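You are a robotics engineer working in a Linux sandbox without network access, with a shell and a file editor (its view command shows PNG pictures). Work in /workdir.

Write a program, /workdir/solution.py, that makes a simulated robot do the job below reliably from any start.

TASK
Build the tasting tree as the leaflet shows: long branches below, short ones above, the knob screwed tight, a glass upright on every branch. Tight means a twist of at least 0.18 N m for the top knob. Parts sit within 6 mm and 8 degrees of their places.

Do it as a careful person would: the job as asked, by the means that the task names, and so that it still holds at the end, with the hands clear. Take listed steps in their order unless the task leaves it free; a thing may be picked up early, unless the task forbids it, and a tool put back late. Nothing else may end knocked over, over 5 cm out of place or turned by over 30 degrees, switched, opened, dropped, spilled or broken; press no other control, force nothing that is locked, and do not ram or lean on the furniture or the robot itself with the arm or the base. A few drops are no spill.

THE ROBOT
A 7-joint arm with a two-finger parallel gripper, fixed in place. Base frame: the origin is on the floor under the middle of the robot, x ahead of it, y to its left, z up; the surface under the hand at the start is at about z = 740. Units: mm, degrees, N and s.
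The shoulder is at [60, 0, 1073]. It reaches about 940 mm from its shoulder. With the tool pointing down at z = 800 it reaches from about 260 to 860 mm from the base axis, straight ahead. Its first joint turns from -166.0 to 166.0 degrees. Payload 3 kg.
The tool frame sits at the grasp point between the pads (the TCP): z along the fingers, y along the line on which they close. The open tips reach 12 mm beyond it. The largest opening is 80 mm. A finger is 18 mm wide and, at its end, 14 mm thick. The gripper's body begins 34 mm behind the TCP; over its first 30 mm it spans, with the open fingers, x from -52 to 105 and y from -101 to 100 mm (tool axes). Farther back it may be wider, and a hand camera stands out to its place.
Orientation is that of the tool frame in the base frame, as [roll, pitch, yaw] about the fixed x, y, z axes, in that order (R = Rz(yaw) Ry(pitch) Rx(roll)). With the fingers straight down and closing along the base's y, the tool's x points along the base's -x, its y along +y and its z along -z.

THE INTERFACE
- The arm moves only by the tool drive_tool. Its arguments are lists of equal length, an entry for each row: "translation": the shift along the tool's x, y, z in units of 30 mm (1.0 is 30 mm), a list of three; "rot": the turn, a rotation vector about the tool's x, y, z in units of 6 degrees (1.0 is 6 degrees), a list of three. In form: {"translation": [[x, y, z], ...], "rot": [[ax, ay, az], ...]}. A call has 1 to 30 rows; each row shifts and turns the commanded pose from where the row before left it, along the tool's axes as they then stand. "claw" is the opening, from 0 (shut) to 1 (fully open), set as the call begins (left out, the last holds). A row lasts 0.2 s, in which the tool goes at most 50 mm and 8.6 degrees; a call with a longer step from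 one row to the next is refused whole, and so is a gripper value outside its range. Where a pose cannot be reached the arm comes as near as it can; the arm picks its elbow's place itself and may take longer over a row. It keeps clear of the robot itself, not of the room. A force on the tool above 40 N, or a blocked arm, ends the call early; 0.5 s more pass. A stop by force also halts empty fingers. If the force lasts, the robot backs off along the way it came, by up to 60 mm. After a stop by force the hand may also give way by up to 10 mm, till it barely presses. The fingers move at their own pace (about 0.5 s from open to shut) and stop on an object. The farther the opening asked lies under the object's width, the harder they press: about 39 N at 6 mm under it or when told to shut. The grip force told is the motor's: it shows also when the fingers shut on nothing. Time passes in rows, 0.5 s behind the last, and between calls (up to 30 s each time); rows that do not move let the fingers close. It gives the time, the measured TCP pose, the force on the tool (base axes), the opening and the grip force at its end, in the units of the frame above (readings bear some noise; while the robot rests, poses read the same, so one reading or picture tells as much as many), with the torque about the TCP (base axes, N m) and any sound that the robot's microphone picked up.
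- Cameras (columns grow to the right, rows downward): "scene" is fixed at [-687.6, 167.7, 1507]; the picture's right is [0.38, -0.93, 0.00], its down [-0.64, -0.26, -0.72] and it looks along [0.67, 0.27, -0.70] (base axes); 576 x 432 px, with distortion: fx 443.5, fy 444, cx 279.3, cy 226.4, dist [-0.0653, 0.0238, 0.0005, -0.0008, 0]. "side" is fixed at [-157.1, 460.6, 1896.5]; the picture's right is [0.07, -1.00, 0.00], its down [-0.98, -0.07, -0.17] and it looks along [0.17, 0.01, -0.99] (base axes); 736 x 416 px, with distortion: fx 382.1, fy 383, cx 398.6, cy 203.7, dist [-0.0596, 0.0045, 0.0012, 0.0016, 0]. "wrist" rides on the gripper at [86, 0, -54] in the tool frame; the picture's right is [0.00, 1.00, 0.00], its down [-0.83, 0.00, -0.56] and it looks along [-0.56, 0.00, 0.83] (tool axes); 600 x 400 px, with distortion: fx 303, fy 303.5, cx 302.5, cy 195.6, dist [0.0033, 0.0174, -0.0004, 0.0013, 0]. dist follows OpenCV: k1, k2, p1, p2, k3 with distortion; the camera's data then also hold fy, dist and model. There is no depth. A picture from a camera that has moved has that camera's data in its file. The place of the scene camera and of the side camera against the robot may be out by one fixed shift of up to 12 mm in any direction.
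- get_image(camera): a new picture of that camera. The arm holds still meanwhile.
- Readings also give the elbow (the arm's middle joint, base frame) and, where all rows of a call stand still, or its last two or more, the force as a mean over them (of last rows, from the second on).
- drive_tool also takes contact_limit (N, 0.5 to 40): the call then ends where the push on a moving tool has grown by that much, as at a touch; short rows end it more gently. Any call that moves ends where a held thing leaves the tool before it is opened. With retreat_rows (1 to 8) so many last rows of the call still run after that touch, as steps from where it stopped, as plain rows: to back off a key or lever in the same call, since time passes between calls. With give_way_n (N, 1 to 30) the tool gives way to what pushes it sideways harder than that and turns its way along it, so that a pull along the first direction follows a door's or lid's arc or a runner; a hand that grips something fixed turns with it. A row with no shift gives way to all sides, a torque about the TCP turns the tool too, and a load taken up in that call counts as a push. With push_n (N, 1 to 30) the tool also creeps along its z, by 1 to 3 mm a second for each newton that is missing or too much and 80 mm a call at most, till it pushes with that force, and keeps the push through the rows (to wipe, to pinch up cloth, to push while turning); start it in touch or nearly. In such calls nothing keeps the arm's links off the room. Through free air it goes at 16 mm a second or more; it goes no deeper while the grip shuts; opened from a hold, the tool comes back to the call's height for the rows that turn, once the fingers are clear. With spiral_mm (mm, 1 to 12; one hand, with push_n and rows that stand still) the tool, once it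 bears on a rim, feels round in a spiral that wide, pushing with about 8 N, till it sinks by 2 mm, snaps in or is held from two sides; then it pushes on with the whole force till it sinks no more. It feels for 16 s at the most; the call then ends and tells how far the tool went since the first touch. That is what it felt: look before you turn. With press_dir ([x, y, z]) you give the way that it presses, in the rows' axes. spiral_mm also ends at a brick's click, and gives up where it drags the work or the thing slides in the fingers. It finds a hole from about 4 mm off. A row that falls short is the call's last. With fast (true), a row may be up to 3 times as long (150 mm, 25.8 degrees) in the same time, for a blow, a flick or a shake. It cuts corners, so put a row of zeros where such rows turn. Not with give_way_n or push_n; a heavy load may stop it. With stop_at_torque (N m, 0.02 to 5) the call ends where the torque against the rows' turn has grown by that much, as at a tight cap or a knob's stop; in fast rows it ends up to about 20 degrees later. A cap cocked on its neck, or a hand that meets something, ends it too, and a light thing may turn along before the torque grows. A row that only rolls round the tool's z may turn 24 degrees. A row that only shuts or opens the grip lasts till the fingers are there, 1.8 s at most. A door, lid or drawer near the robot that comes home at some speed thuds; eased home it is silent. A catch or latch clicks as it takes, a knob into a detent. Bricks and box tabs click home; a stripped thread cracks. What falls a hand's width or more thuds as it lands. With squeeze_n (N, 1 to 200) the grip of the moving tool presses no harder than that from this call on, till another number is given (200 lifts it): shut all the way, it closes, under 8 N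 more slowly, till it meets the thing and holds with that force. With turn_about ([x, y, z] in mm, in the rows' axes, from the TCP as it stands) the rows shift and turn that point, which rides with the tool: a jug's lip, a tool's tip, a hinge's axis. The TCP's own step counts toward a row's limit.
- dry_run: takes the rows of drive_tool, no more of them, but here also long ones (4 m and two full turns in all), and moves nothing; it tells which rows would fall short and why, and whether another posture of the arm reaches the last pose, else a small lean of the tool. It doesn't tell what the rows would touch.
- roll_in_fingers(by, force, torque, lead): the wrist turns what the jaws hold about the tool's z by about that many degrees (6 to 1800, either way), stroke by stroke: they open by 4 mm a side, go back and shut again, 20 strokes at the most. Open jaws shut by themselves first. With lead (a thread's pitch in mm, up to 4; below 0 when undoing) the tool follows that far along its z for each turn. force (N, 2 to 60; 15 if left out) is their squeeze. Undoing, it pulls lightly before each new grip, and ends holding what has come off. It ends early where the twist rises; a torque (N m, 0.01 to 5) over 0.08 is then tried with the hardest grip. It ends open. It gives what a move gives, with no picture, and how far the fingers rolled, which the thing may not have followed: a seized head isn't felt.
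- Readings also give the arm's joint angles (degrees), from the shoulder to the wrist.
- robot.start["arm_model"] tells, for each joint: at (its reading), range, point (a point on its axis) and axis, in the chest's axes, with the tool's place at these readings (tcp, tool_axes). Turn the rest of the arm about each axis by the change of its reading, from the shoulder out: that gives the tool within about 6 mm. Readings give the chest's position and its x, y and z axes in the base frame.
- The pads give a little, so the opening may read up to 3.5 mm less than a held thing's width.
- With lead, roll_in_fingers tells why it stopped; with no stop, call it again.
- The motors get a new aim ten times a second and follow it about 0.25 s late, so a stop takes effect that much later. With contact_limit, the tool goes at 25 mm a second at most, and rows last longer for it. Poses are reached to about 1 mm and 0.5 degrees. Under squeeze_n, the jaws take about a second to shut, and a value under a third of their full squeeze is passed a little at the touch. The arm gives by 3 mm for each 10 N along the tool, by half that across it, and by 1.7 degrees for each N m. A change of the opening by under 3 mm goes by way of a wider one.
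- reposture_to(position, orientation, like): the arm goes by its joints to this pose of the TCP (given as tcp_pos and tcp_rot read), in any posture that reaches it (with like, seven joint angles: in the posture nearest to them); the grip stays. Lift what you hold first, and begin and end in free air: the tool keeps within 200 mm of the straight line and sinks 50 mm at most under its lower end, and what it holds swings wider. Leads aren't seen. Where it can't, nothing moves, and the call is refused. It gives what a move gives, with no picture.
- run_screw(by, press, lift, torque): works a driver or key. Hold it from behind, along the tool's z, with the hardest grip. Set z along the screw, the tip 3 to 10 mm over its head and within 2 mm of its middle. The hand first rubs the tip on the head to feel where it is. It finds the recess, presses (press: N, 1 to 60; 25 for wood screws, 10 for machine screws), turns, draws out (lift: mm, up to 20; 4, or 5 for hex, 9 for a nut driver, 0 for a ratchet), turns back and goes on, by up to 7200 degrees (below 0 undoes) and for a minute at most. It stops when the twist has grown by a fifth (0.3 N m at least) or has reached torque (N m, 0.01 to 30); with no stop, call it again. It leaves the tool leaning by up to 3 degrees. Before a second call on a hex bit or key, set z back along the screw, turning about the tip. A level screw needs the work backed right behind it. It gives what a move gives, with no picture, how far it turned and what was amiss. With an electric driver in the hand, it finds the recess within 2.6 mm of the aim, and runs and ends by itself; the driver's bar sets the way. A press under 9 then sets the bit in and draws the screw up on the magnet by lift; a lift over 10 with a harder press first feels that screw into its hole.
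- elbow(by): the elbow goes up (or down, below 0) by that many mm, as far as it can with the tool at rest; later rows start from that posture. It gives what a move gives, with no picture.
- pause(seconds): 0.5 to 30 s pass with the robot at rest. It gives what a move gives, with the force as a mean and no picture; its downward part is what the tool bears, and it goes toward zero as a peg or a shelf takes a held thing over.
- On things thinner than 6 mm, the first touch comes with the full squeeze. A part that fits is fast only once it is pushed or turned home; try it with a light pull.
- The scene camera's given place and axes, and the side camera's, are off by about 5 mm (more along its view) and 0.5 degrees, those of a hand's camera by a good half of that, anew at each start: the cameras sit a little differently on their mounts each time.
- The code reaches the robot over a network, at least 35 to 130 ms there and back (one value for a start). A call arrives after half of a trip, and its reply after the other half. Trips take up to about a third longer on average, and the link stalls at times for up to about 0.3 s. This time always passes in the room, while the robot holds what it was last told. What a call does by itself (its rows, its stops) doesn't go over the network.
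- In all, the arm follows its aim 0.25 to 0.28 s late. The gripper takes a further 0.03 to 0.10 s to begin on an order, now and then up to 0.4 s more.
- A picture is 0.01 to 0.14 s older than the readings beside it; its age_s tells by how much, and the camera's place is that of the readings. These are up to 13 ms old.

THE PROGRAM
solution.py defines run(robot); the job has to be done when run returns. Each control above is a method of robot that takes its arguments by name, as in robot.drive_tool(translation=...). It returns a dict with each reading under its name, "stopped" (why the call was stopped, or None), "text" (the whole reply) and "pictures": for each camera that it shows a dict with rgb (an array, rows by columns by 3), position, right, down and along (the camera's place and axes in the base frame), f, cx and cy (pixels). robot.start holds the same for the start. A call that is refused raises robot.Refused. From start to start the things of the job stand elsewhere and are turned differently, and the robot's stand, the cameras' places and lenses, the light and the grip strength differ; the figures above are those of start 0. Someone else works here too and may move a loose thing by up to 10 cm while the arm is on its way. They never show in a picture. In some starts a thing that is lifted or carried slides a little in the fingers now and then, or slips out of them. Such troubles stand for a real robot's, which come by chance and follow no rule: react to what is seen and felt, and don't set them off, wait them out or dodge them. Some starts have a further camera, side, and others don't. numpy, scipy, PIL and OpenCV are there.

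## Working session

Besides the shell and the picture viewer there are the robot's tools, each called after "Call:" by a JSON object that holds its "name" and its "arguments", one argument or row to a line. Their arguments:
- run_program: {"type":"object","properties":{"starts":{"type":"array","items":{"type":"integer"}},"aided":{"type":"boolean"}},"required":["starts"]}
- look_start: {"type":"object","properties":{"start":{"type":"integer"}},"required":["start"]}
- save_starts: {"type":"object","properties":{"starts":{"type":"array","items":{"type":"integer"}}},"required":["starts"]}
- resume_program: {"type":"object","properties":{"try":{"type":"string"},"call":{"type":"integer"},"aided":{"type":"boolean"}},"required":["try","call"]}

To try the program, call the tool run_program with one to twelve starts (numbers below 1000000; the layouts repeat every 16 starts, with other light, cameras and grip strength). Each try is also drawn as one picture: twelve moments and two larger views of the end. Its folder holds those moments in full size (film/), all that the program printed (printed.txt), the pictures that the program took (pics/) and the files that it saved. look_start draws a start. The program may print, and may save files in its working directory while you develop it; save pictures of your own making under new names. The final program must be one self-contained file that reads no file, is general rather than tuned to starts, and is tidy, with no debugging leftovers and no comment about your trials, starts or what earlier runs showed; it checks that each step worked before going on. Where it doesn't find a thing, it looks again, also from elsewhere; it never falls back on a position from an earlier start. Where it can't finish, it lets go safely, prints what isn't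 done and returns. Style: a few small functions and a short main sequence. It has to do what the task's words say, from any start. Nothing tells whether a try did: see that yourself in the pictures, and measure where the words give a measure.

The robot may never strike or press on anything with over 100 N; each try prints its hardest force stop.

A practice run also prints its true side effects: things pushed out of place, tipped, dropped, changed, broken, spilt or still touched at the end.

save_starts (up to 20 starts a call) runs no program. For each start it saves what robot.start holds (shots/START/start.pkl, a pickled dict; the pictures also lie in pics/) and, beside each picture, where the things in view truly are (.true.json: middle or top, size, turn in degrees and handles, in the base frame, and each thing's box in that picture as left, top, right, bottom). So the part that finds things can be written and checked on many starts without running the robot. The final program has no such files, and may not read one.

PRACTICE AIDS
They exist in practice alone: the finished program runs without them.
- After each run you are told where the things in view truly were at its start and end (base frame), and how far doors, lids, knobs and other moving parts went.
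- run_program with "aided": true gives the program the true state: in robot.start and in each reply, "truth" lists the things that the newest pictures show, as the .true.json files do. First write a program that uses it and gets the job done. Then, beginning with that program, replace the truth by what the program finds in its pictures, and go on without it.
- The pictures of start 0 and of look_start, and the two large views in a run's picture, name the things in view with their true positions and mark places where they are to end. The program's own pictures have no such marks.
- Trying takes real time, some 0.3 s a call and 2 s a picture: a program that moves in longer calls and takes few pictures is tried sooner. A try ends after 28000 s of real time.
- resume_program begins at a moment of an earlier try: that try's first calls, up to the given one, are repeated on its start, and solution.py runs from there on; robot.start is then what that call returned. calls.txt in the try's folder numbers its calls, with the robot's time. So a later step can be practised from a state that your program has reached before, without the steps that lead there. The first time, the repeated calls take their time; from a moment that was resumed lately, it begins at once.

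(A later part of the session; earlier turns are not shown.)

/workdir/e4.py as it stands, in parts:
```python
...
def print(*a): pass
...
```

```bash
cd /workdir; cat > st1.py <<'E'
import re,glob,numpy as np
num=lambda s:[float(x) for x in re.findall(r'-?\d+\.?\d*',s)]
rows=[]
for d in sorted(glob.glob('runs/03[0-9]*'))+sorted(glob.glob('runs/02[89]*')):
    try: L=open(d+'/printed.txt').read().split('\n')
    except: continue
    for i,l in enumerate(L):
        if l.startswith('pushed') and i+2<len(L) and 'inhand' in L[i+1] and 'branch' in L[i+1]:
            p=num(re.findall(r'\[(.*?)\]',l)[1]);h=num(re.findall(r'\[(.*?)\]',L[i+1])[0])
            r=num(re.findall(r'\[(.*?)\]',L[i+2])[0]) if 'refit' in L[i+2] and 'branch' in L[i+2] else [np.nan]*6
            n=0
            while L[i-n].startswith(('pushed','spiral')): n+=1
            rows.append((p[2]+h[2],d[5:],L[i+1].split()[1],n,p[2],h[2],h[4],r[2],r[4],num(l)[5]))
rows.sort()
print(len(rows),np.percentile([r[0] for r in rows],[0,5,25,50,75,90,95]))
for r in rows[-40:]: print('%.1f %s %s n%d push %.1f inhand z %.1f ry %.1f | after z %.1f ry %.1f  g %.0f'%r)
E
python st1.py; grep -h "^spiral" -B3 -A2 runs/03*/printed.txt | cut -c1-175 | head -150
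```

```text
106 [-3.12   -2.0475  1.365   1.75    2.41    3.555   8.9775]
2.0 032_start44 short n1 push 2.2 inhand z -0.2 ry 0.1 | after z -0.5 ry 1.0  g 1
2.0 036_start28 long n1 push 1.4 inhand z 0.7 ry 0.2 | after z 0.8 ry 1.1  g 26
2.0 031_start17 long n2 push 1.8 inhand z 0.2 ry -0.1 | after z 1.1 ry 1.3  g -0
2.1 036_start41 long n2 push 1.9 inhand z 0.2 ry 0.1 | after z 1.1 ry 0.8  g 24
2.2 032_start40 long n2 push 1.4 inhand z 0.7 ry 0.3 | after z 0.6 ry 1.4  g -0
2.2 029_start17 long n1 push 2.3 inhand z -0.1 ry -0.1 | after z 0.4 ry 1.3  g -0
2.2 034_start32 long n3 push -0.3 inhand z 2.5 ry 2.7 | after z 1.2 ry 1.4  g -1
2.2 036_start41 long n2 push 0.5 inhand z 1.7 ry 1.6 | after z 1.3 ry 0.7  g 22
2.2 032_start43 long n1 push 2.2 inhand z 0.0 ry 0.2 | after z 1.1 ry 0.9  g -0
2.3 036_start19 long n2 push 1.8 inhand z 0.5 ry -0.0 | after z 0.9 ry 1.0  g 34
2.3 032_start40 long n2 push 1.1 inhand z 1.2 ry 0.6 | after z 0.8 ry 1.3  g 1
2.4 034_start24 long n1 push 2.3 inhand z 0.0 ry 0.1 | after z 1.2 ry 1.0  g -0
2.4 032_start47 short n2 push 2.4 inhand z 0.0 ry 1.0 | after z -0.1 ry 0.5  g -0
2.4 029_start101 long n1 push 2.1 inhand z 0.3 ry 0.2 | after z 0.9 ry 1.3  g -0
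2.4 029_start35 long n1 push 1.5 inhand z 0.9 ry 0.6 | after z 0.7 ry 1.0  g 0
2.4 029_start35 long n2 push 0.2 inhand z 2.3 ry 2.6 | after z 1.6 ry 1.0  g -0
2.6 034_start30 long n1 push 1.2 inhand z 1.4 ry 0.3 | after z -0.5 ry 0.6  g 0
2.6 031_start17 long n2 push 1.1 inhand z 1.5 ry 0.8 | after z 0.3 ry 0.6  g 0
2.7 036_start24 long n1 push 2.3 inhand z 0.4 ry 0.3 | after z 1.0 ry 1.1  g 19
2.7 032_start44 long n2 push -0.5 inhand z 3.2 ry 3.0 | after z 0.0 ry 0.6  g 0
2.7 034_start30 long n2 push 2.8 inhand z -0.1 ry 0.3 | after z 1.2 ry 1.2  g -0
2.8 036_start19 long n2 push -0.1 inhand z 3.0 ry 1.8 | after z 1.1 ry 0.9  g 23
2.9 032_start230 long n2 push 1.4 inhand z 1.5 ry 0.8 | after z 0.4 ry 0.9  g -0
2.9 034_start22 long n2 push 2.0 inhand z 0.9 ry 0.9 | after z 0.6 ry 0.1  g 1
3.0 029_start230 long n3 push 2.4 inhand z 0.6 ry 0.8 | after z 0.6 ry 0.6  g -1
3.0 032_start230 long n2 push 2.2 inhand z 0.8 ry 0.6 | after z 0.3 ry 0.6  g 0
3.1 036_start28 long n1 push 2.4 inhand z 0.7 ry 0.4 | after z 0.9 ry 0.2  g 25
3.1 029_start35 long n2 push 1.0 inhand z 2.1 ry 1.2 | after z 1.1 ry 0.9  g 1
3.3 029_start101 long n1 push 1.8 inhand z 1.4 ry 1.1 | after z 0.3 ry 0.5  g -0
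3.8 029_start230 long n2 push 1.9 inhand z 2.0 ry 1.7 | after z 1.2 ry 0.3  g -0
5.7 029_start101 long n5 push 0.3 inhand z 5.3 ry 3.8 | after z 0.6 ry 0.0  g 1
5.8 036_start41 long n3 push 4.2 inhand z 1.5 ry 2.4 | after z 0.9 ry 0.8  g 20
6.6 036_start24 long n3 push 3.3 inhand z 3.3 ry 4.0 | after z -0.0 ry 0.2  g 18
7.2 034_start22 long n4 push 2.8 inhand z 4.5 ry 4.2 | after z -0.8 ry -0.6  g 0
9.6 036_start28 long n5 push 4.6 inhand z 5.0 ry 5.6 | after z 1.6 ry -1.0  g 23
10.5 032_start44 long n3 push 2.9 inhand z 7.6 ry 7.4 | after z 0.1 ry -0.4  g -0
11.9 036_start24 long n6 push 1.0 inhand z 10.9 ry 11.7 | after z nan ry nan  g 23
13.0 029_start35 long n6 push 4.5 inhand z 8.5 ry 8.5 | after z nan ry nan  g -1
14.6 032_start40 long n4 push -0.8 inhand z 15.4 ry 15.0 | after z nan ry nan  g 3
21.3 036_start41 long n2 push 0.1 inhand z 21.2 ry 22.0 | after z nan ry nan  g 20
  tree under the hand 0.69/396
pushed t 392.4 F [-0.4  0.7  0.1] w 7.5 [-0.32  0.11 17.65 -0.15  0.5   0.2 ] row 8: the force on the tool changed by 
pushed t 393.9 F [-0.1  0.6 -0.2] w 7.5 [ 0.08  0.21 16.75  0.05  0.5   0.2 ] row 5: the force on the tool changed by 
spiral t 413.4 F [0.37 0.27 2.25] w 7.5 [-0.62 -1.49 -1.25 -0.6  -1.   -1.77]  {'the tool went since the first touch': [-1.2, -1.7, -1.1]}
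  inhand long branch #38 [-0.96 -0.6   1.64  0.3   1.45  0.42] 0.67/172
  refit long branch #39 [-0.93 -0.09 -0.3   0.03  1.59  0.3 ] 0.72/238
--
  tree under the hand 0.71/66
pushed t 276.6 F [-0.6  0.  -0.7] w 7.5 [ 0.09  0.31 19.15  0.04  0.46 -0.19] row 6: the force on the tool changed by 
pushed t 278.1 F [-0.1  0.2 -0.3] w 7.5 [ 0.09  0.31 17.95  0.14  0.06 -0.19] row 5: the force on the tool changed by 
spiral t 282.6 F [-0.13 -1.1   1.05] w 7.5 [-0.31  0.11  0.85  0.04  0.16 -0.19] row 5: it sank and bears again, or is h {'the tool went since the first touch': [-0.3, -0.4, -
  inhand long branch #20 [-0.53  0.41  2.46  0.06  2.11  0.07] 0.69/169
  refit long branch #21 [-0.31  0.2   0.46  0.07  0.36 -0.18] 0.67/221
--
  tree under the hand 0.64/397
pushed t 423.3 F [-0.3 -0.1  0.1] w 7.5 [-0.67  0.18 18.96  0.07  0.56 -0.35] row 6: the force on the tool changed by 
pushed t 424.8 F [-0.3  0.2 -0.8] w 7.5 [-0.77  0.38 18.26  0.06  0.06  0.46] row 5: the force on the tool changed by 
spiral t 431.2 F [-0.34 -0.55  1.83] w 7.5 [ 1.33 -0.72 -0.34 -0.04 -0.24 -0.24] row 5: it sank and bears again, or is h {'the tool went since the first touch': [2.4, -1.6, -1
  inhand long branch #38 [-0.01  0.04  0.85 -0.08  0.7  -0.04] 0.69/173
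  refit long branch #39 [-0.53  0.71  0.16 -0.11  0.52 -0.52] 0.72/241
--
  tree under the hand 0.72/264
pushed t 534.1 F [ 0.4 -0.1 -1.2] w 7.7 [-0.39  0.28 18.64 -0.01  0.57 -0.04] row 6: the force on the tool changed by 
pushed t 535.5 F [ 1.2  0.  -1.3] w 7.7 [-0.49 -0.02 17.64 -0.03  0.27 -0.14] row 5: the force on the tool changed by 
spiral t 554.9 F [ 0.28 -0.19  2.8 ] w 7.7 [ 0.01  0.78 -0.46  0.19 -1.73 -0.04]  {'the tool went since the first touch': [0.3, 0.7, -1.4]}
  inhand long branch #40 [-0.52 -0.14  1.56  0.32  1.34  0.04] 0.70/192
  refit long branch #41 [ 0.59  0.1   1.21 -0.01  1.01 -0.14] 0.76/245
--
  tree under the hand 0.72/411
pushed t 292.1 F [0.  0.6 0.6] w 7.7 [-0.78 -0.08 18.88  0.07  0.5   0.21] row 6: the force on the tool changed by 
pushed t 293.5 F [ 0.   0.7 -0.2] w 7.7 [-0.48 -0.18 18.18  0.09  0.2   0.31] row 5: the force on the tool changed by 
spiral t 298.9 F [ 0.43 -0.9   1.25] w 7.6 [ 0.52 -0.68 -0.52 -0.24 -1.    0.11] row 5: it sank and bears again, or is h {'the tool went since the first touch': [0.3, -0.3, -1
  inhand long branch #31 [ 0.04  0.13  0.27  0.13  0.2  -0.05] 0.70/190
  refit long branch #32 [-1.05  0.28  0.07 -0.08  1.82 -0.44] 0.74/238
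--
  tree under the hand 0.73/239
pushed t 429.7 F [0.2 0.  0.6] w 7.8 [ 0.71  0.08 18.    0.01  0.7   0.2 ] row 7: the force on the tool changed by 
pushed t 430.9 F [ 0.6  0.4 -1.1] w 7.8 [ 1.01  0.28 16.6   0.12  0.3   0.29] row 4: the force on the tool changed by 
spiral t 442.5 F [0.5  0.04 2.6 ] w 7.8 [ 0.41 -0.42 -1.1  -0.06 -1.2  -0.21] row 5: it sank and bears again, or is h {'the tool went since the first touch': [-0.4, -0.8, -1.4
  inhand long branch #41 [-0.22  0.29  0.86  0.22  1.12 -0.26] 0.69/181
  refit long branch #42 [-0.39  0.56  0.88 -0.07  1.09 -0.58] 0.66/243
--
  tree under the hand 0.70/420
pushed t 490.0 F [1.5 0.1 0.9] w 7.5 [-0.05  0.14 17.86 -0.09  0.43 -0.02] row 9: the force on the tool changed by 
pushed t 491.7 F [ 1.1  0.9 -0.4] w 7.5 [ 0.35  0.24 16.16 -0.11  0.03 -0.12] row 6: the force on the tool changed by 
spiral t 501.8 F [0.06 0.34 2.54] w 7.5 [ 1.05  0.14 -1.04 -0.31 -0.87  0.37] row 5: it sank and bears again, or is h {'the tool went since the first touch': [0.3, 0.1, -0.4]}
  inhand long branch #47 [-0.34  0.26  2.79  0.15  2.11  0.12] 0.71/181
  refit long branch #48 [ 0.41 -0.01  0.81 -0.02  0.89 -0.17] 0.75/225
--
  tree under the hand 0.65/1104
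pushed t 1002.0 F [ 0.1 -0.3  0. ] w 7.3 [-0.25 -0.3  15.91  0.04  0.73 -0.29] row 10: the force on the tool changed b 
pushed t 1003.4 F [ 0.4  0.2 -0.1] w 7.3 [-0.25 -0.4  15.91  0.04  0.73 -0.29] row 4: the force on the tool changed by 
spiral t 1008.9 F [ 0.44 -0.32  1.71] w 7.3 [ 1.05 -0.5  -2.39  0.11 -0.07 -0.68] row 5: it sank and bears again, or is h {'the tool went since the first touch': [1.3, -0.2, -
  inhand short branch #90 [ 0.31 -0.16  0.04 -0.17 -0.77 -0.2 ] 0.74/152
  refit short branch #91 [ 0.03 -0.45  0.33  0.03  0.22 -0.23] 0.75/201
--
  tree under the hand 0.68/72
pushed t 134.8 F [-0.8  0.4  1. ] w 7.7 [-0.52 -0.09 18.91 -0.05  0.29 -0.46] row 7: the force on the tool changed by 
pushed t 136.3 F [-0.8  0.9 -0.9] w 7.7 [-0.92 -0.19 19.01 -0.09  0.59 -0.06] row 4: the force on the tool changed by 
spiral t 141.1 F [-0.41 -0.56  1.38] w 7.7 [-1.02 -0.19  1.71 -0.34 -0.01 -0.36] row 5: it sank and bears again, or is h {'the tool went since the first touch': [-0.5, 0.2, -1
  inhand long branch #11 [-0.03  0.66 -0.3   0.03 -0.14 -0.53] 0.64/195
  refit long branch #12 [-0.34 -0.25  0.82 -0.03  0.8   0.17] 0.67/243
--
  tree under the hand 0.67/984
pushed t 424.6 F [0.3 0.9 0.1] w 27.1 [ 0.7   0.34 11.22 -0.25 -0.26 -0.03] row 5: the force on the tool changed by 
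pushed t 425.8 F [-0.5  0.2 -0.1] w 27.1 [ 0.2   0.34 11.12  0.15  0.04 -0.03] row 3: the force on the tool changed by 
spiral t 432.4 F [-1.07  0.21  3.19] w 27.1 [-1.1   0.94  5.42 -0.35  0.04  0.07] row 5: it sank and bears again, or is h {'the tool went since the first touch': [-1.0, 0.4, -
  refit knob #47 [-1.52  1.12  0.38 -0.03  0.32 -0.  ] 0.62/73
CK p7 call 213 t 436.7 real 654
--
  tree under the hand 0.63/1015
pushed t 756.0 F [-0.9 -0.2 -0.6] w 7.4 [ 0.3   0.72 18.84 -0.34  0.68 -0.21] row 6: the force on the tool changed by 
pushed t 757.3 F [-0.3  1.4  1.1] w 7.4 [ 0.3   0.72 18.74  0.16  0.58 -0.21] row 4: the force on the tool changed by 
spiral t 763.0 F [ 0.12 -0.6   1.57] w 7.4 [ 0.8  -0.38  0.64  0.16 -0.12 -0.11] row 5: it sank and bears again, or is h {'the tool went since the first touch': [0.3, -1.2, -1
  inhand short branch #72 [-0.31 -0.01 -0.22 -0.02  0.51 -0.16] 0.70/146
  refit short branch #73 [-0.76 -0.41  0.77  0.03  0.49 -0.48] 0.63/213
--
  tree under the hand 0.66/228
pushed t 214.9 F [ 0.9 -0.9  1.4] w 7.5 [-0.05 -0.38 18.61 -0.09  0.54 -0.12] row 7: the force on the tool changed by 
pushed t 216.5 F [ 1.4  0.3 -0.2] w 7.5 [ 0.35 -0.08 17.81 -0.11  0.14 -0.22] row 5: the force on the tool changed by 
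spiral t 236.1 F [0.19 0.35 2.53] w 7.5 [-1.05  0.32  0.31 -0.54 -0.75 -2.58]  {'the tool went since the first touch': [-2.0, 0.6, -0.6]}
  inhand long branch #23 [-0.55  0.84  0.47  0.12  0.71 -0.35] 0.66/189
  refit long branch #24 [-0.31  0.41  1.1   0.05  1.17  0.21] 0.71/244
--
  tree under the hand 0.67/58
pushed t 162.6 F [-1.2 -0.6  0.4] w 7.5 [-0.05  0.89 20.36  0.08  0.58  0.12] row 5: the force on the tool changed by 
pushed t 164.1 F [0.4 0.2 0.3] w 7.6 [ 0.15  0.89 19.86  0.05 -0.02 -0.08] row 5: the force on the tool changed by 
spiral t 172.8 F [ 0.28 -0.37  2.27] w 7.5 [-0.25 -1.21  1.16  0.12 -0.72 -0.27] row 5: it sank and bears again, or is h {'the tool went since the first touch': [-0.7, -1.9, -
  inhand long branch #13 [-0.32 -0.09  0.   -0.09 -0.32 -0.04] 0.65/192
  refit long branch #14 [ 0.3   0.15  1.06  0.04  0.91 -0.17] 0.68/244
--
  tree under the hand 0.59/252
pushed t 255.0 F [ 0.7 -0.9 -0.5] w 7.4 [-0.1   0.24 18.68  0.14  0.45 -0.23] row 7: the force on the tool changed by 
pushed t 256.8 F [ 0.9 -0.3 -1.6] w 7.4 [-0.    0.24 18.18  0.14  0.15 -0.23] row 6: the force on the tool changed by 
spiral t 261.5 F [ 0.27 -0.42  1.35] w 7.4 [-0.1  -0.06  0.98 -0.03 -0.25 -0.63] row 5: it sank and bears again, or is h {'the tool went since the first touch': [0.0, -0.4, -1
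  inhand long branch #25 [-0.32  0.04  0.3   0.26  0.13 -0.08] 0.64/191
  refit long branch #26 [-0.21  0.04  1.15  0.09  0.98  0.17] 0.70/245
--
  tree under the hand 0.57/437
pushed t 302.4 F [-0.7 -0.2 -0.2] w 7.5 [ 0.34  0.15 18.72  0.01  0.53  0.04] row 7: the force on the tool changed by 
pushed t 303.9 F [-0.1  0.   0.2] w 7.5 [ 0.14  0.25 18.52  0.04  0.13  0.24] row 4: the force on the tool changed by 
spiral t 310.4 F [ 0.09 -0.56  1.92] w 7.5 [ 2.44 -0.15 -0.58 -0.03 -1.07 -0.74] row 5: it sank and bears again, or is h {'the tool went since the first touch': [2.5, -0.5, -1
  inhand long branch #31 [-0.45 -0.76  0.34  0.11  0.15  0.54] 0.62/189
  refit long branch #32 [-2.78 -0.86 -0.59 -0.01  1.13  0.47] 0.63/236
--
  tree under the hand 0.54/1001
pushed t 784.4 F [-0.4  0.6 -0.2] w 7.6 [ 1.35 -0.45 18.89 -0.09  0.63  0.28] row 7: the force on the tool changed by 
pushed t 785.9 F [-0.3 -0.7 -0.7] w 7.6 [ 1.15 -1.25 17.39 -0.07  0.33  0.38] row 5: the force on the tool changed by 
spiral t 805.1 F [-0.3   0.49  2.46] w 7.6 [-0.55 -1.75  1.09 -1.44 -0.35 -1.31]  {'the tool went since the first touch': [-1.5, -0.8, -0.2]}
  inhand short branch #74 [ 0.49  0.03 -0.57  0.02 -0.59  0.17] 0.63/148
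  refit short branch #75 [-0.59  0.3   1.   -0.06  0.97  0.34] 0.67/219
--
  tree under the hand 0.59/73
pushed t 154.8 F [ 0.5 -0.5  0.4] w 7.8 [-1.05  1.21 19.3   0.01  0.89  0.05] row 6: the force on the tool changed by 
pushed t 156.4 F [-0.6 -0.5  0.1] w 7.8 [-0.95  1.31 18.8  -0.02  0.59 -0.05] row 4: the force on the tool changed by 
spiral t 163.8 F [ 0.34 -0.1   1.86] w 7.8 [ 0.05 -0.99 -0.5  -0.22 -0.51 -0.06] row 5: it sank and bears again, or is h {'the tool went since the first touch': [0.8, -2.5, -1
  inhand long branch #13 [-0.31 -0.29  1.69 -0.31  1.21  0.08] 0.64/178
  refit long branch #14 [ 0.54 -0.49  1.04 -0.07  1.1   0.09] 0.71/228
--
  tree under the hand 0.60/237
pushed t 213.9 F [-1.  -0.2  0.3] w 7.5 [ 0.31  0.21 20.02  0.05  0.27 -0.17] row 5: the force on the tool changed by 
pushed t 215.3 F [-0.7  0.9 -1.4] w 7.5 [ 0.31  0.31 19.52  0.15  0.27 -0.37] row 5: the force on the tool changed by 
spiral t 220.3 F [-0.5  -0.82  1.24] w 7.5 [-0.39 -0.09  1.22  0.25 -0.93 -0.77] row 5: it sank and bears again, or is h {'the tool went since the first touch': [-0.5, -0.6, -
  inhand long branch #21 [ 0.27  0.05  0.78 -0.15  0.28 -0.12] 0.74/163
  refit long branch #22 [ 0.07  0.32  0.88 -0.04  0.32 -0.41] 0.76/247
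--
  tree under the hand 0.64/71
pushed t 122.9 F [ 0.   1.1 -1.2] w 7.6 [-0.34  0.15 19.38  0.31  0.81  0.36] row 6: the force on the tool changed by 
pushed t 124.2 F [0.  0.7 0.6] w 7.6 [-0.14  0.95 19.08  0.21  0.71 -0.23] row 4: the force on the tool changed by 
spiral t 129.1 F [ 0.56 -0.57  1.43] w 7.6 [ 0.06  0.95  2.38  0.33  0.61 -0.14] row 5: it sank and bears again, or is h {'the tool went since the first touch': [0.5, 0.0, -16
  inhand long branch #11 [-0.14  0.45  0.32  0.12  0.29 -0.24] 0.66/173
  refit long branch #12 [ 1.08  0.3   1.1  -0.01  0.17  0.18] 0.69/220
--
  tree under the hand 0.65/429
pushed t 307.5 F [-0.5  0.5  0.2] w 7.6 [ 0.56 -0.28 18.76  0.33  0.61  0.09] row 8: the force on the tool changed by 
pushed t 309.0 F [ 0.5 -0.8 -0.6] w 7.6 [ 1.16  0.02 17.86  0.23  0.31  0.09] row 5: the force on the tool changed by 
spiral t 318.8 F [-0.59 -0.33  2.45] w 7.6 [ 1.26  1.32 -0.24  0.07 -1.49  1.37] row 5: it sank and bears again, or is h {'the tool went since the first touch': [-0.1, 0.8, -1
  inhand long branch #31 [-0.07 -0.46  0.09  0.27  0.26  0.49] 0.62/178
  refit long branch #32 [-0.91  0.12 -0.98  0.07  1.36  0.32] 0.63/238
--
  tree under the hand 0.59/763
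pushed t 648.3 F [0.3 0.3 0.9] w 7.7 [ 0.54  0.52 19.59  0.15  0.43  0.07] row 7: the force on the tool changed by 
pushed t 649.7 F [0.4 0.7 0.7] w 7.7 [ 0.64  0.62 19.49  0.1   0.23 -0.02] row 5: the force on the tool changed by 
spiral t 655.1 F [-0.04 -0.41  1.62] w 7.7 [-0.76 -0.68  1.09 -0.34 -0.27 -0.63] row 5: it sank and bears again, or is h {'the tool went since the first touch': [-1.5, -1.0, -
  inhand short branch #54 [-0.12 -0.    0.37  0.09  0.44 -0.03] 0.51/158
  refit short branch #55 [ 0.35 -0.36  0.98 -0.03  1.24  0.56] 0.47/213
--
  tree under the hand 0.67/885
pushed t 694.6 F [-0.3 -0.8  0.2] w 7.3 [-0.4   0.76 18.89  0.01  0.84 -0.19] row 5: the force on the tool changed by 
pushed t 696.0 F [-0.1 -0.1 -0.5] w 7.3 [ 0.2   0.36 17.89  0.01  0.84 -0.19] row 5: the force on the tool changed by 
```

```bash
cd /workdir; ls runs/036_start28 | grep -v "^shot\|\.ck" ; python - <<'E'
import re,glob,numpy as np
num=lambda s:[float(x) for x in re.findall(r'-?\d+\.?\d*',s)]
for d in sorted(glob.glob('runs/03[0-9]*'))+sorted(glob.glob('runs/02[89]*')):
    try: L=open(d+'/printed.txt').read().split('\n')
    except: continue
    for i,l in enumerate(L):
        if l.startswith(('pushed','spiral')) and i+2<len(L) and 'inhand' in L[i+1] and 'branch' in L[i+1]:
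            p=num(re.findall(r'\[(.*?)\]',l)[1]);h=num(re.findall(r'\[(.*?)\]',L[i+1])[0])
            if p[2]+h[2]>4.2:
                n=0
                while L[i-n].startswith(('pushed','spiral')): n+=1
                print(d);print('\n'.join(x[:130] for x in L[i-n-1:i+3]))
E
```

```text
calls.txt
film
film.png
log.pkl
pics
printed.txt
solution.py
runs/032_start40
  inhand long branch #22 [ 0.5   1.16 -0.02 -0.06 -0.25 -0.8 ] 0.76/161
  tree under the hand 0.70/221
pushed t 263.0 F [-0.3  0.2 -0.6] w 7.4 [ 0.58 -0.53 20.7  -0.05  0.25 -0.29] row 4: the force on the tool changed by 
pushed t 265.1 F [-0.5  0.  -0.2] w 7.4 [ 1.28 -0.33 18.2   0.04  0.05  0.  ] row 8: the force on the tool changed by 
pushed t 267.1 F [ 0.8  0.1 -0.1] w 7.4 [ 2.28  0.07 14.3  -0.05  0.05 -0.2 ] row 7: the force on the tool changed by 
pushed t 271.3 F [-0.4  1.   1.8] w 7.4 [ 3.28  0.47 -0.8   0.14 -1.55  0.7 ]  
  inhand long branch #23 [-3.79 -0.63 15.36 -0.46 14.96  0.55] 0.69/144
  inhand long branch #24 [ 1.3  -0.91 -3.65  0.02 -2.76  0.51] 0.79/146
runs/032_start44
  inhand long branch #24 [ 0.02  0.38  2.01 -0.02  0.64 -0.1 ] 0.73/162
  tree under the hand 0.66/232
pushed t 260.4 F [-0.3 -0.7  1.7] w 7.6 [ 0.07  0.61  5.93  0.05 -0.2  -0.04] row 19: the force on the tool changed b 
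pushed t 262.7 F [-0.4 -1.2 -0.6] w 7.6 [ 0.07  0.61  3.03 -0.16  0.5   0.26] row 8: the force on the tool changed by 
pushed t 264.1 F [ 0.3 -1.   1.3] w 7.6 [-0.03  0.61  2.93 -0.16  0.5   0.26] row 5: the force on the tool changed by 
  inhand long branch #25 [-1.98  0.33  7.56 -0.02  7.42 -0.26] 0.74/155
  refit long branch #26 [-0.32  0.12  0.13 -0.06 -0.36 -0.21] 0.67/234
runs/034_start22
  inhand long branch #24 [ 0.19  0.03  2.07  0.21  0.97 -0.02] 0.69/160
  tree under the hand 0.58/236
pushed t 257.9 F [-0.2 -0.3 -0.1] w 7.6 [ 0.81  0.21 19.36 -0.09  0.24 -0.02] row 6: the force on the tool changed by 
pushed t 260.2 F [-0.1 -0.7 -1. ] w 7.6 [ 0.31  1.71 15.06  0.01 -0.46  0.08] row 9: the force on the tool changed by 
pushed t 263.7 F [-0.3  0.1 -0.1] w 7.6 [ 0.41  0.51  2.96 -0.09  0.44  0.08] row 15: the force on the tool changed b 
pushed t 265.2 F [-1.   0.1  0. ] w 7.6 [0.41 0.41 2.76 0.11 0.74 0.08] row 5: the force on the tool changed by 
  inhand long branch #25 [-1.4   0.82  4.47  0.22  4.17 -0.43] 0.72/156
  refit long branch #26 [ 0.59 -0.23 -0.76  0.07 -0.59  0.04] 0.67/220
runs/036_start24
  inhand long branch #28 [-0.5   0.32 -0.39 -0.06  0.02 -0.31] 0.68/173
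  tree under the hand 0.65/288
pushed t 302.1 F [-0.3  0.   0.5] w 7.7 g 22.5 [ 0.16 -0.53 19.66  0.04  0.86  0.25] row 6: the force on the tool changed by 
pushed t 303.8 F [ 0.2 -0.2 -0.6] w 7.7 g 23.1 [-1.14 -0.63 16.96 -0.06  0.26 -0.03] row 6: the force on the tool changed by 
pushed t 307.1 F [ 0.1  0.8 -1.7] w 7.7 g 22.7 [-0.44 -0.03  5.46 -0.13 -0.54 -0.22] row 14: the force on the tool changed b 
pushed t 308.4 F [ 0.9  0.6 -0.2] w 7.7 g 22.4 [-0.14  0.37  5.76  0.08  0.46 -0.22] row 4: the force on the tool changed by 
spiral t 325.6 F [-0.06  0.29  2.86] w 7.7 g 22.9 [-0.44 -1.03  2.96 -0.83 -0.53 -0.79]  {'the tool went since the first touch': [
pushed t 327.6 F [-0.4  1.9  2.1] w 7.7 g 23.0 [-1.04 -0.23  0.96 -0.06  0.66 -0.03] row 8: the force on the tool changed by 
  inhand long branch #29 [-3.32 -0.42 10.94  0.23 11.7   0.18] 0.69/182
  inhand long branch #30 [ 2.66  0.42 -5.74 -0.28 -6.65 -0.25] 0.67/186
runs/036_start24
  inhand long branch #38 [-0.19  0.37  0.81  0.01  0.19 -0.15] 0.70/183
  tree under the hand 0.69/424
pushed t 394.9 F [-0.7  0.1  0.1] w 7.7 g 18.2 [-0.42  0.58 19.31 -0.31  0.56  0.08] row 7: the force on the tool changed by 
pushed t 399.2 F [ 0.7  0.2 -0.5] w 7.7 g 18.4 [-0.12  0.48  3.11  0.18 -0.04 -0.02] row 19: the force on the tool changed b 
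pushed t 400.7 F [ 0.1 -0.3 -0.3] w 7.7 g 17.6 [-0.22  0.38  3.31 -0.31  0.46  0.08] row 5: the force on the tool changed by 
  inhand long branch #39 [-1.6  -0.4   3.33 -0.08  3.99  0.12] 0.67/180
  refit long branch #40 [-0.76  0.43 -0.   -0.01  0.19 -0.26] 0.72/240
runs/036_start28
  inhand long branch #40 [ 0.77  0.12  0.78  0.42 -0.85  0.  ] 0.73/181
  tree under the hand 0.59/399
pushed t 535.6 F [-0.4  0.9  0.7] w 7.0 g 23.2 [ 0.97  0.79 19.19  0.11  0.29  0.2 ] row 6: the force on the tool changed by 
pushed t 537.4 F [-0.2  0.2  0. ] w 7.0 g 23.4 [ 0.37  0.99 17.79  0.2   0.39  0.3 ] row 6: the force on the tool changed by 
spiral t 543.3 F [-1.17 -0.46  2.54] w 7.0 g 23.5 [-1.93  1.09  7.29  0.26 -0.72  0.99] row 5: it sank and bears again, or is h {'
pushed t 545.2 F [-0.4  0.1  0.6] w 7.0 g 23.8 [-1.93  0.19  5.39 -0.08  0.29  0.1 ] row 7: the force on the tool changed by 
pushed t 547.0 F [0.  0.3 1. ] w 7.0 g 23.4 [-1.83  0.19  4.59  0.11  0.59  0.2 ] row 6: the force on the tool changed by 
  inhand long branch #41 [-2.65  0.1   4.97  0.18  5.56  0.16] 0.72/186
  refit long branch #42 [ 0.33 -0.22  1.56  0.08 -1.04  0.5 ] 0.73/246
runs/036_start41
  inhand long branch #22 [-0.06  0.33 -0.56 -0.02 -0.22 -0.82] 0.66/187
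  tree under the hand 0.68/254
pushed t 218.1 F [-1.  -0.4 -0.5] w 7.9 g 20.4 [-0.02 -0.92 18.68 -0.27  0.62 -0.14] row 8: the force on the tool changed by 
pushed t 223.1 F [0.6 0.2 1.2] w 7.9 g 20.2 [ 0.88  2.28  0.08 -0.27 -2.28 -0.15]  
  inhand long branch #23 [-3.31 -0.59 21.19 -0.13 22.    0.36] 0.70/174
  inhand long branch #24 [ 0.18 -0.52 -3.12  0.02 -1.77  0.37] 0.76/170
runs/036_start41
  inhand long branch #39 [ 0.59  0.62 -0.02 -0.31 -0.34 -0.55] 0.67/188
  tree under the hand 0.55/434
pushed t 380.5 F [-0.4  0.3  0. ] w 7.8 g 20.0 [ 0.41 -0.34 17.85 -0.04  0.54  0.22] row 8: the force on the tool changed by 
pushed t 384.4 F [ 0.5  0.1 -0.5] w 7.8 g 20.0 [-0.69 -0.64  3.95 -0.03 -0.06  0.32] row 17: the force on the tool changed b 
pushed t 385.9 F [0.  0.3 0.2] w 7.8 g 19.8 [-0.59 -0.44  4.25  0.47  0.65  0.31] row 5: the force on the tool changed by 
  inhand long branch #40 [-1.98 -1.45  1.52  0.12  2.44  0.61] 0.62/184
  refit long branch #41 [-1.42  0.07  0.94 -0.02  0.75  0.34] 0.67/246
runs/029_start101
  inhand long branch #45 [ 0.25  0.49 -0.21 -0.07 -0.14 -0.2 ] 0.72/170
  tree under the hand 0.69/398
pushed t 531.4 F [ 0.3  0.4 -0.7] w 7.5 [ 0.38  0.13 18.45 -0.21  0.33  0.07] row 7: the force on the tool changed by 
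pushed t 533.4 F [-0.9  0.5 -0.4] w 7.5 [ 0.18  0.53 15.45  0.09  0.23  0.27] row 8: the force on the tool changed by 
pushed t 534.9 F [ 0.1 -0.8  0.1] w 7.5 [-0.02  0.33 14.15  0.08  0.23  0.47] row 5: the force on the tool changed by 
spiral t 538.9 F [-0.4  -0.81  1.58] w 7.5 [ 0.18  0.33  1.85  0.29 -0.96  0.87] row 5: it sank and bears again, or is h {'the too
pushed t 540.8 F [0.  0.4 0.5] w 7.5 [ 0.58  0.03  0.35 -0.01  0.33  0.37] row 7: the force on the tool changed by 
  inhand long branch #46 [-0.77  0.3   5.35  0.19  3.83  0.01] 0.71/161
  refit long branch #47 [-0.81  0.34  0.62 -0.13  0.01 -0.39] 0.70/235
runs/029_start35
  inhand long branch #35 [-0.16  0.92 -0.32 -0.09  0.04 -0.8 ] 0.66/180
  tree under the hand 0.61/410
pushed t 329.6 F [0.  0.  0.3] w 7.9 [-0.    0.32 18.41  0.07  0.43 -0.27] row 7: the force on the tool changed by 
pushed t 331.5 F [ 1.8 -0.4 -0.3] w 7.9 [-1.    0.42 15.61 -0.24  0.03  0.22] row 7: the force on the tool changed by 
pushed t 333.2 F [-0.3  0.1 -0.7] w 7.9 [-1.1   1.02 14.91  0.06  0.23  0.22] row 6: the force on the tool changed by 
spiral t 337.1 F [-0.14 -1.    2.08] w 7.9 [-0.9   0.42  5.31  0.47 -1.57  0.81] row 5: it sank and bears again, or is h {'the too
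pushed t 339.0 F [-1.4 -0.4 -0.2] w 7.9 [-0.6  -0.18  4.91 -0.14  0.73  0.22] row 7: the force on the tool changed by 
pushed t 340.4 F [ 1.1  0.5 -0.2] w 7.9 [-0.6   0.02  4.51 -0.21  0.43  0.42] row 5: the force on the tool changed by 
  inhand long branch #36 [-2.32  0.12  8.46  0.36  8.52 -0.02] 0.66/176
  inhand long branch #37 [ 1.29 -1.3  -3.79 -0.31 -3.37  0.9 ] 0.67/173
```

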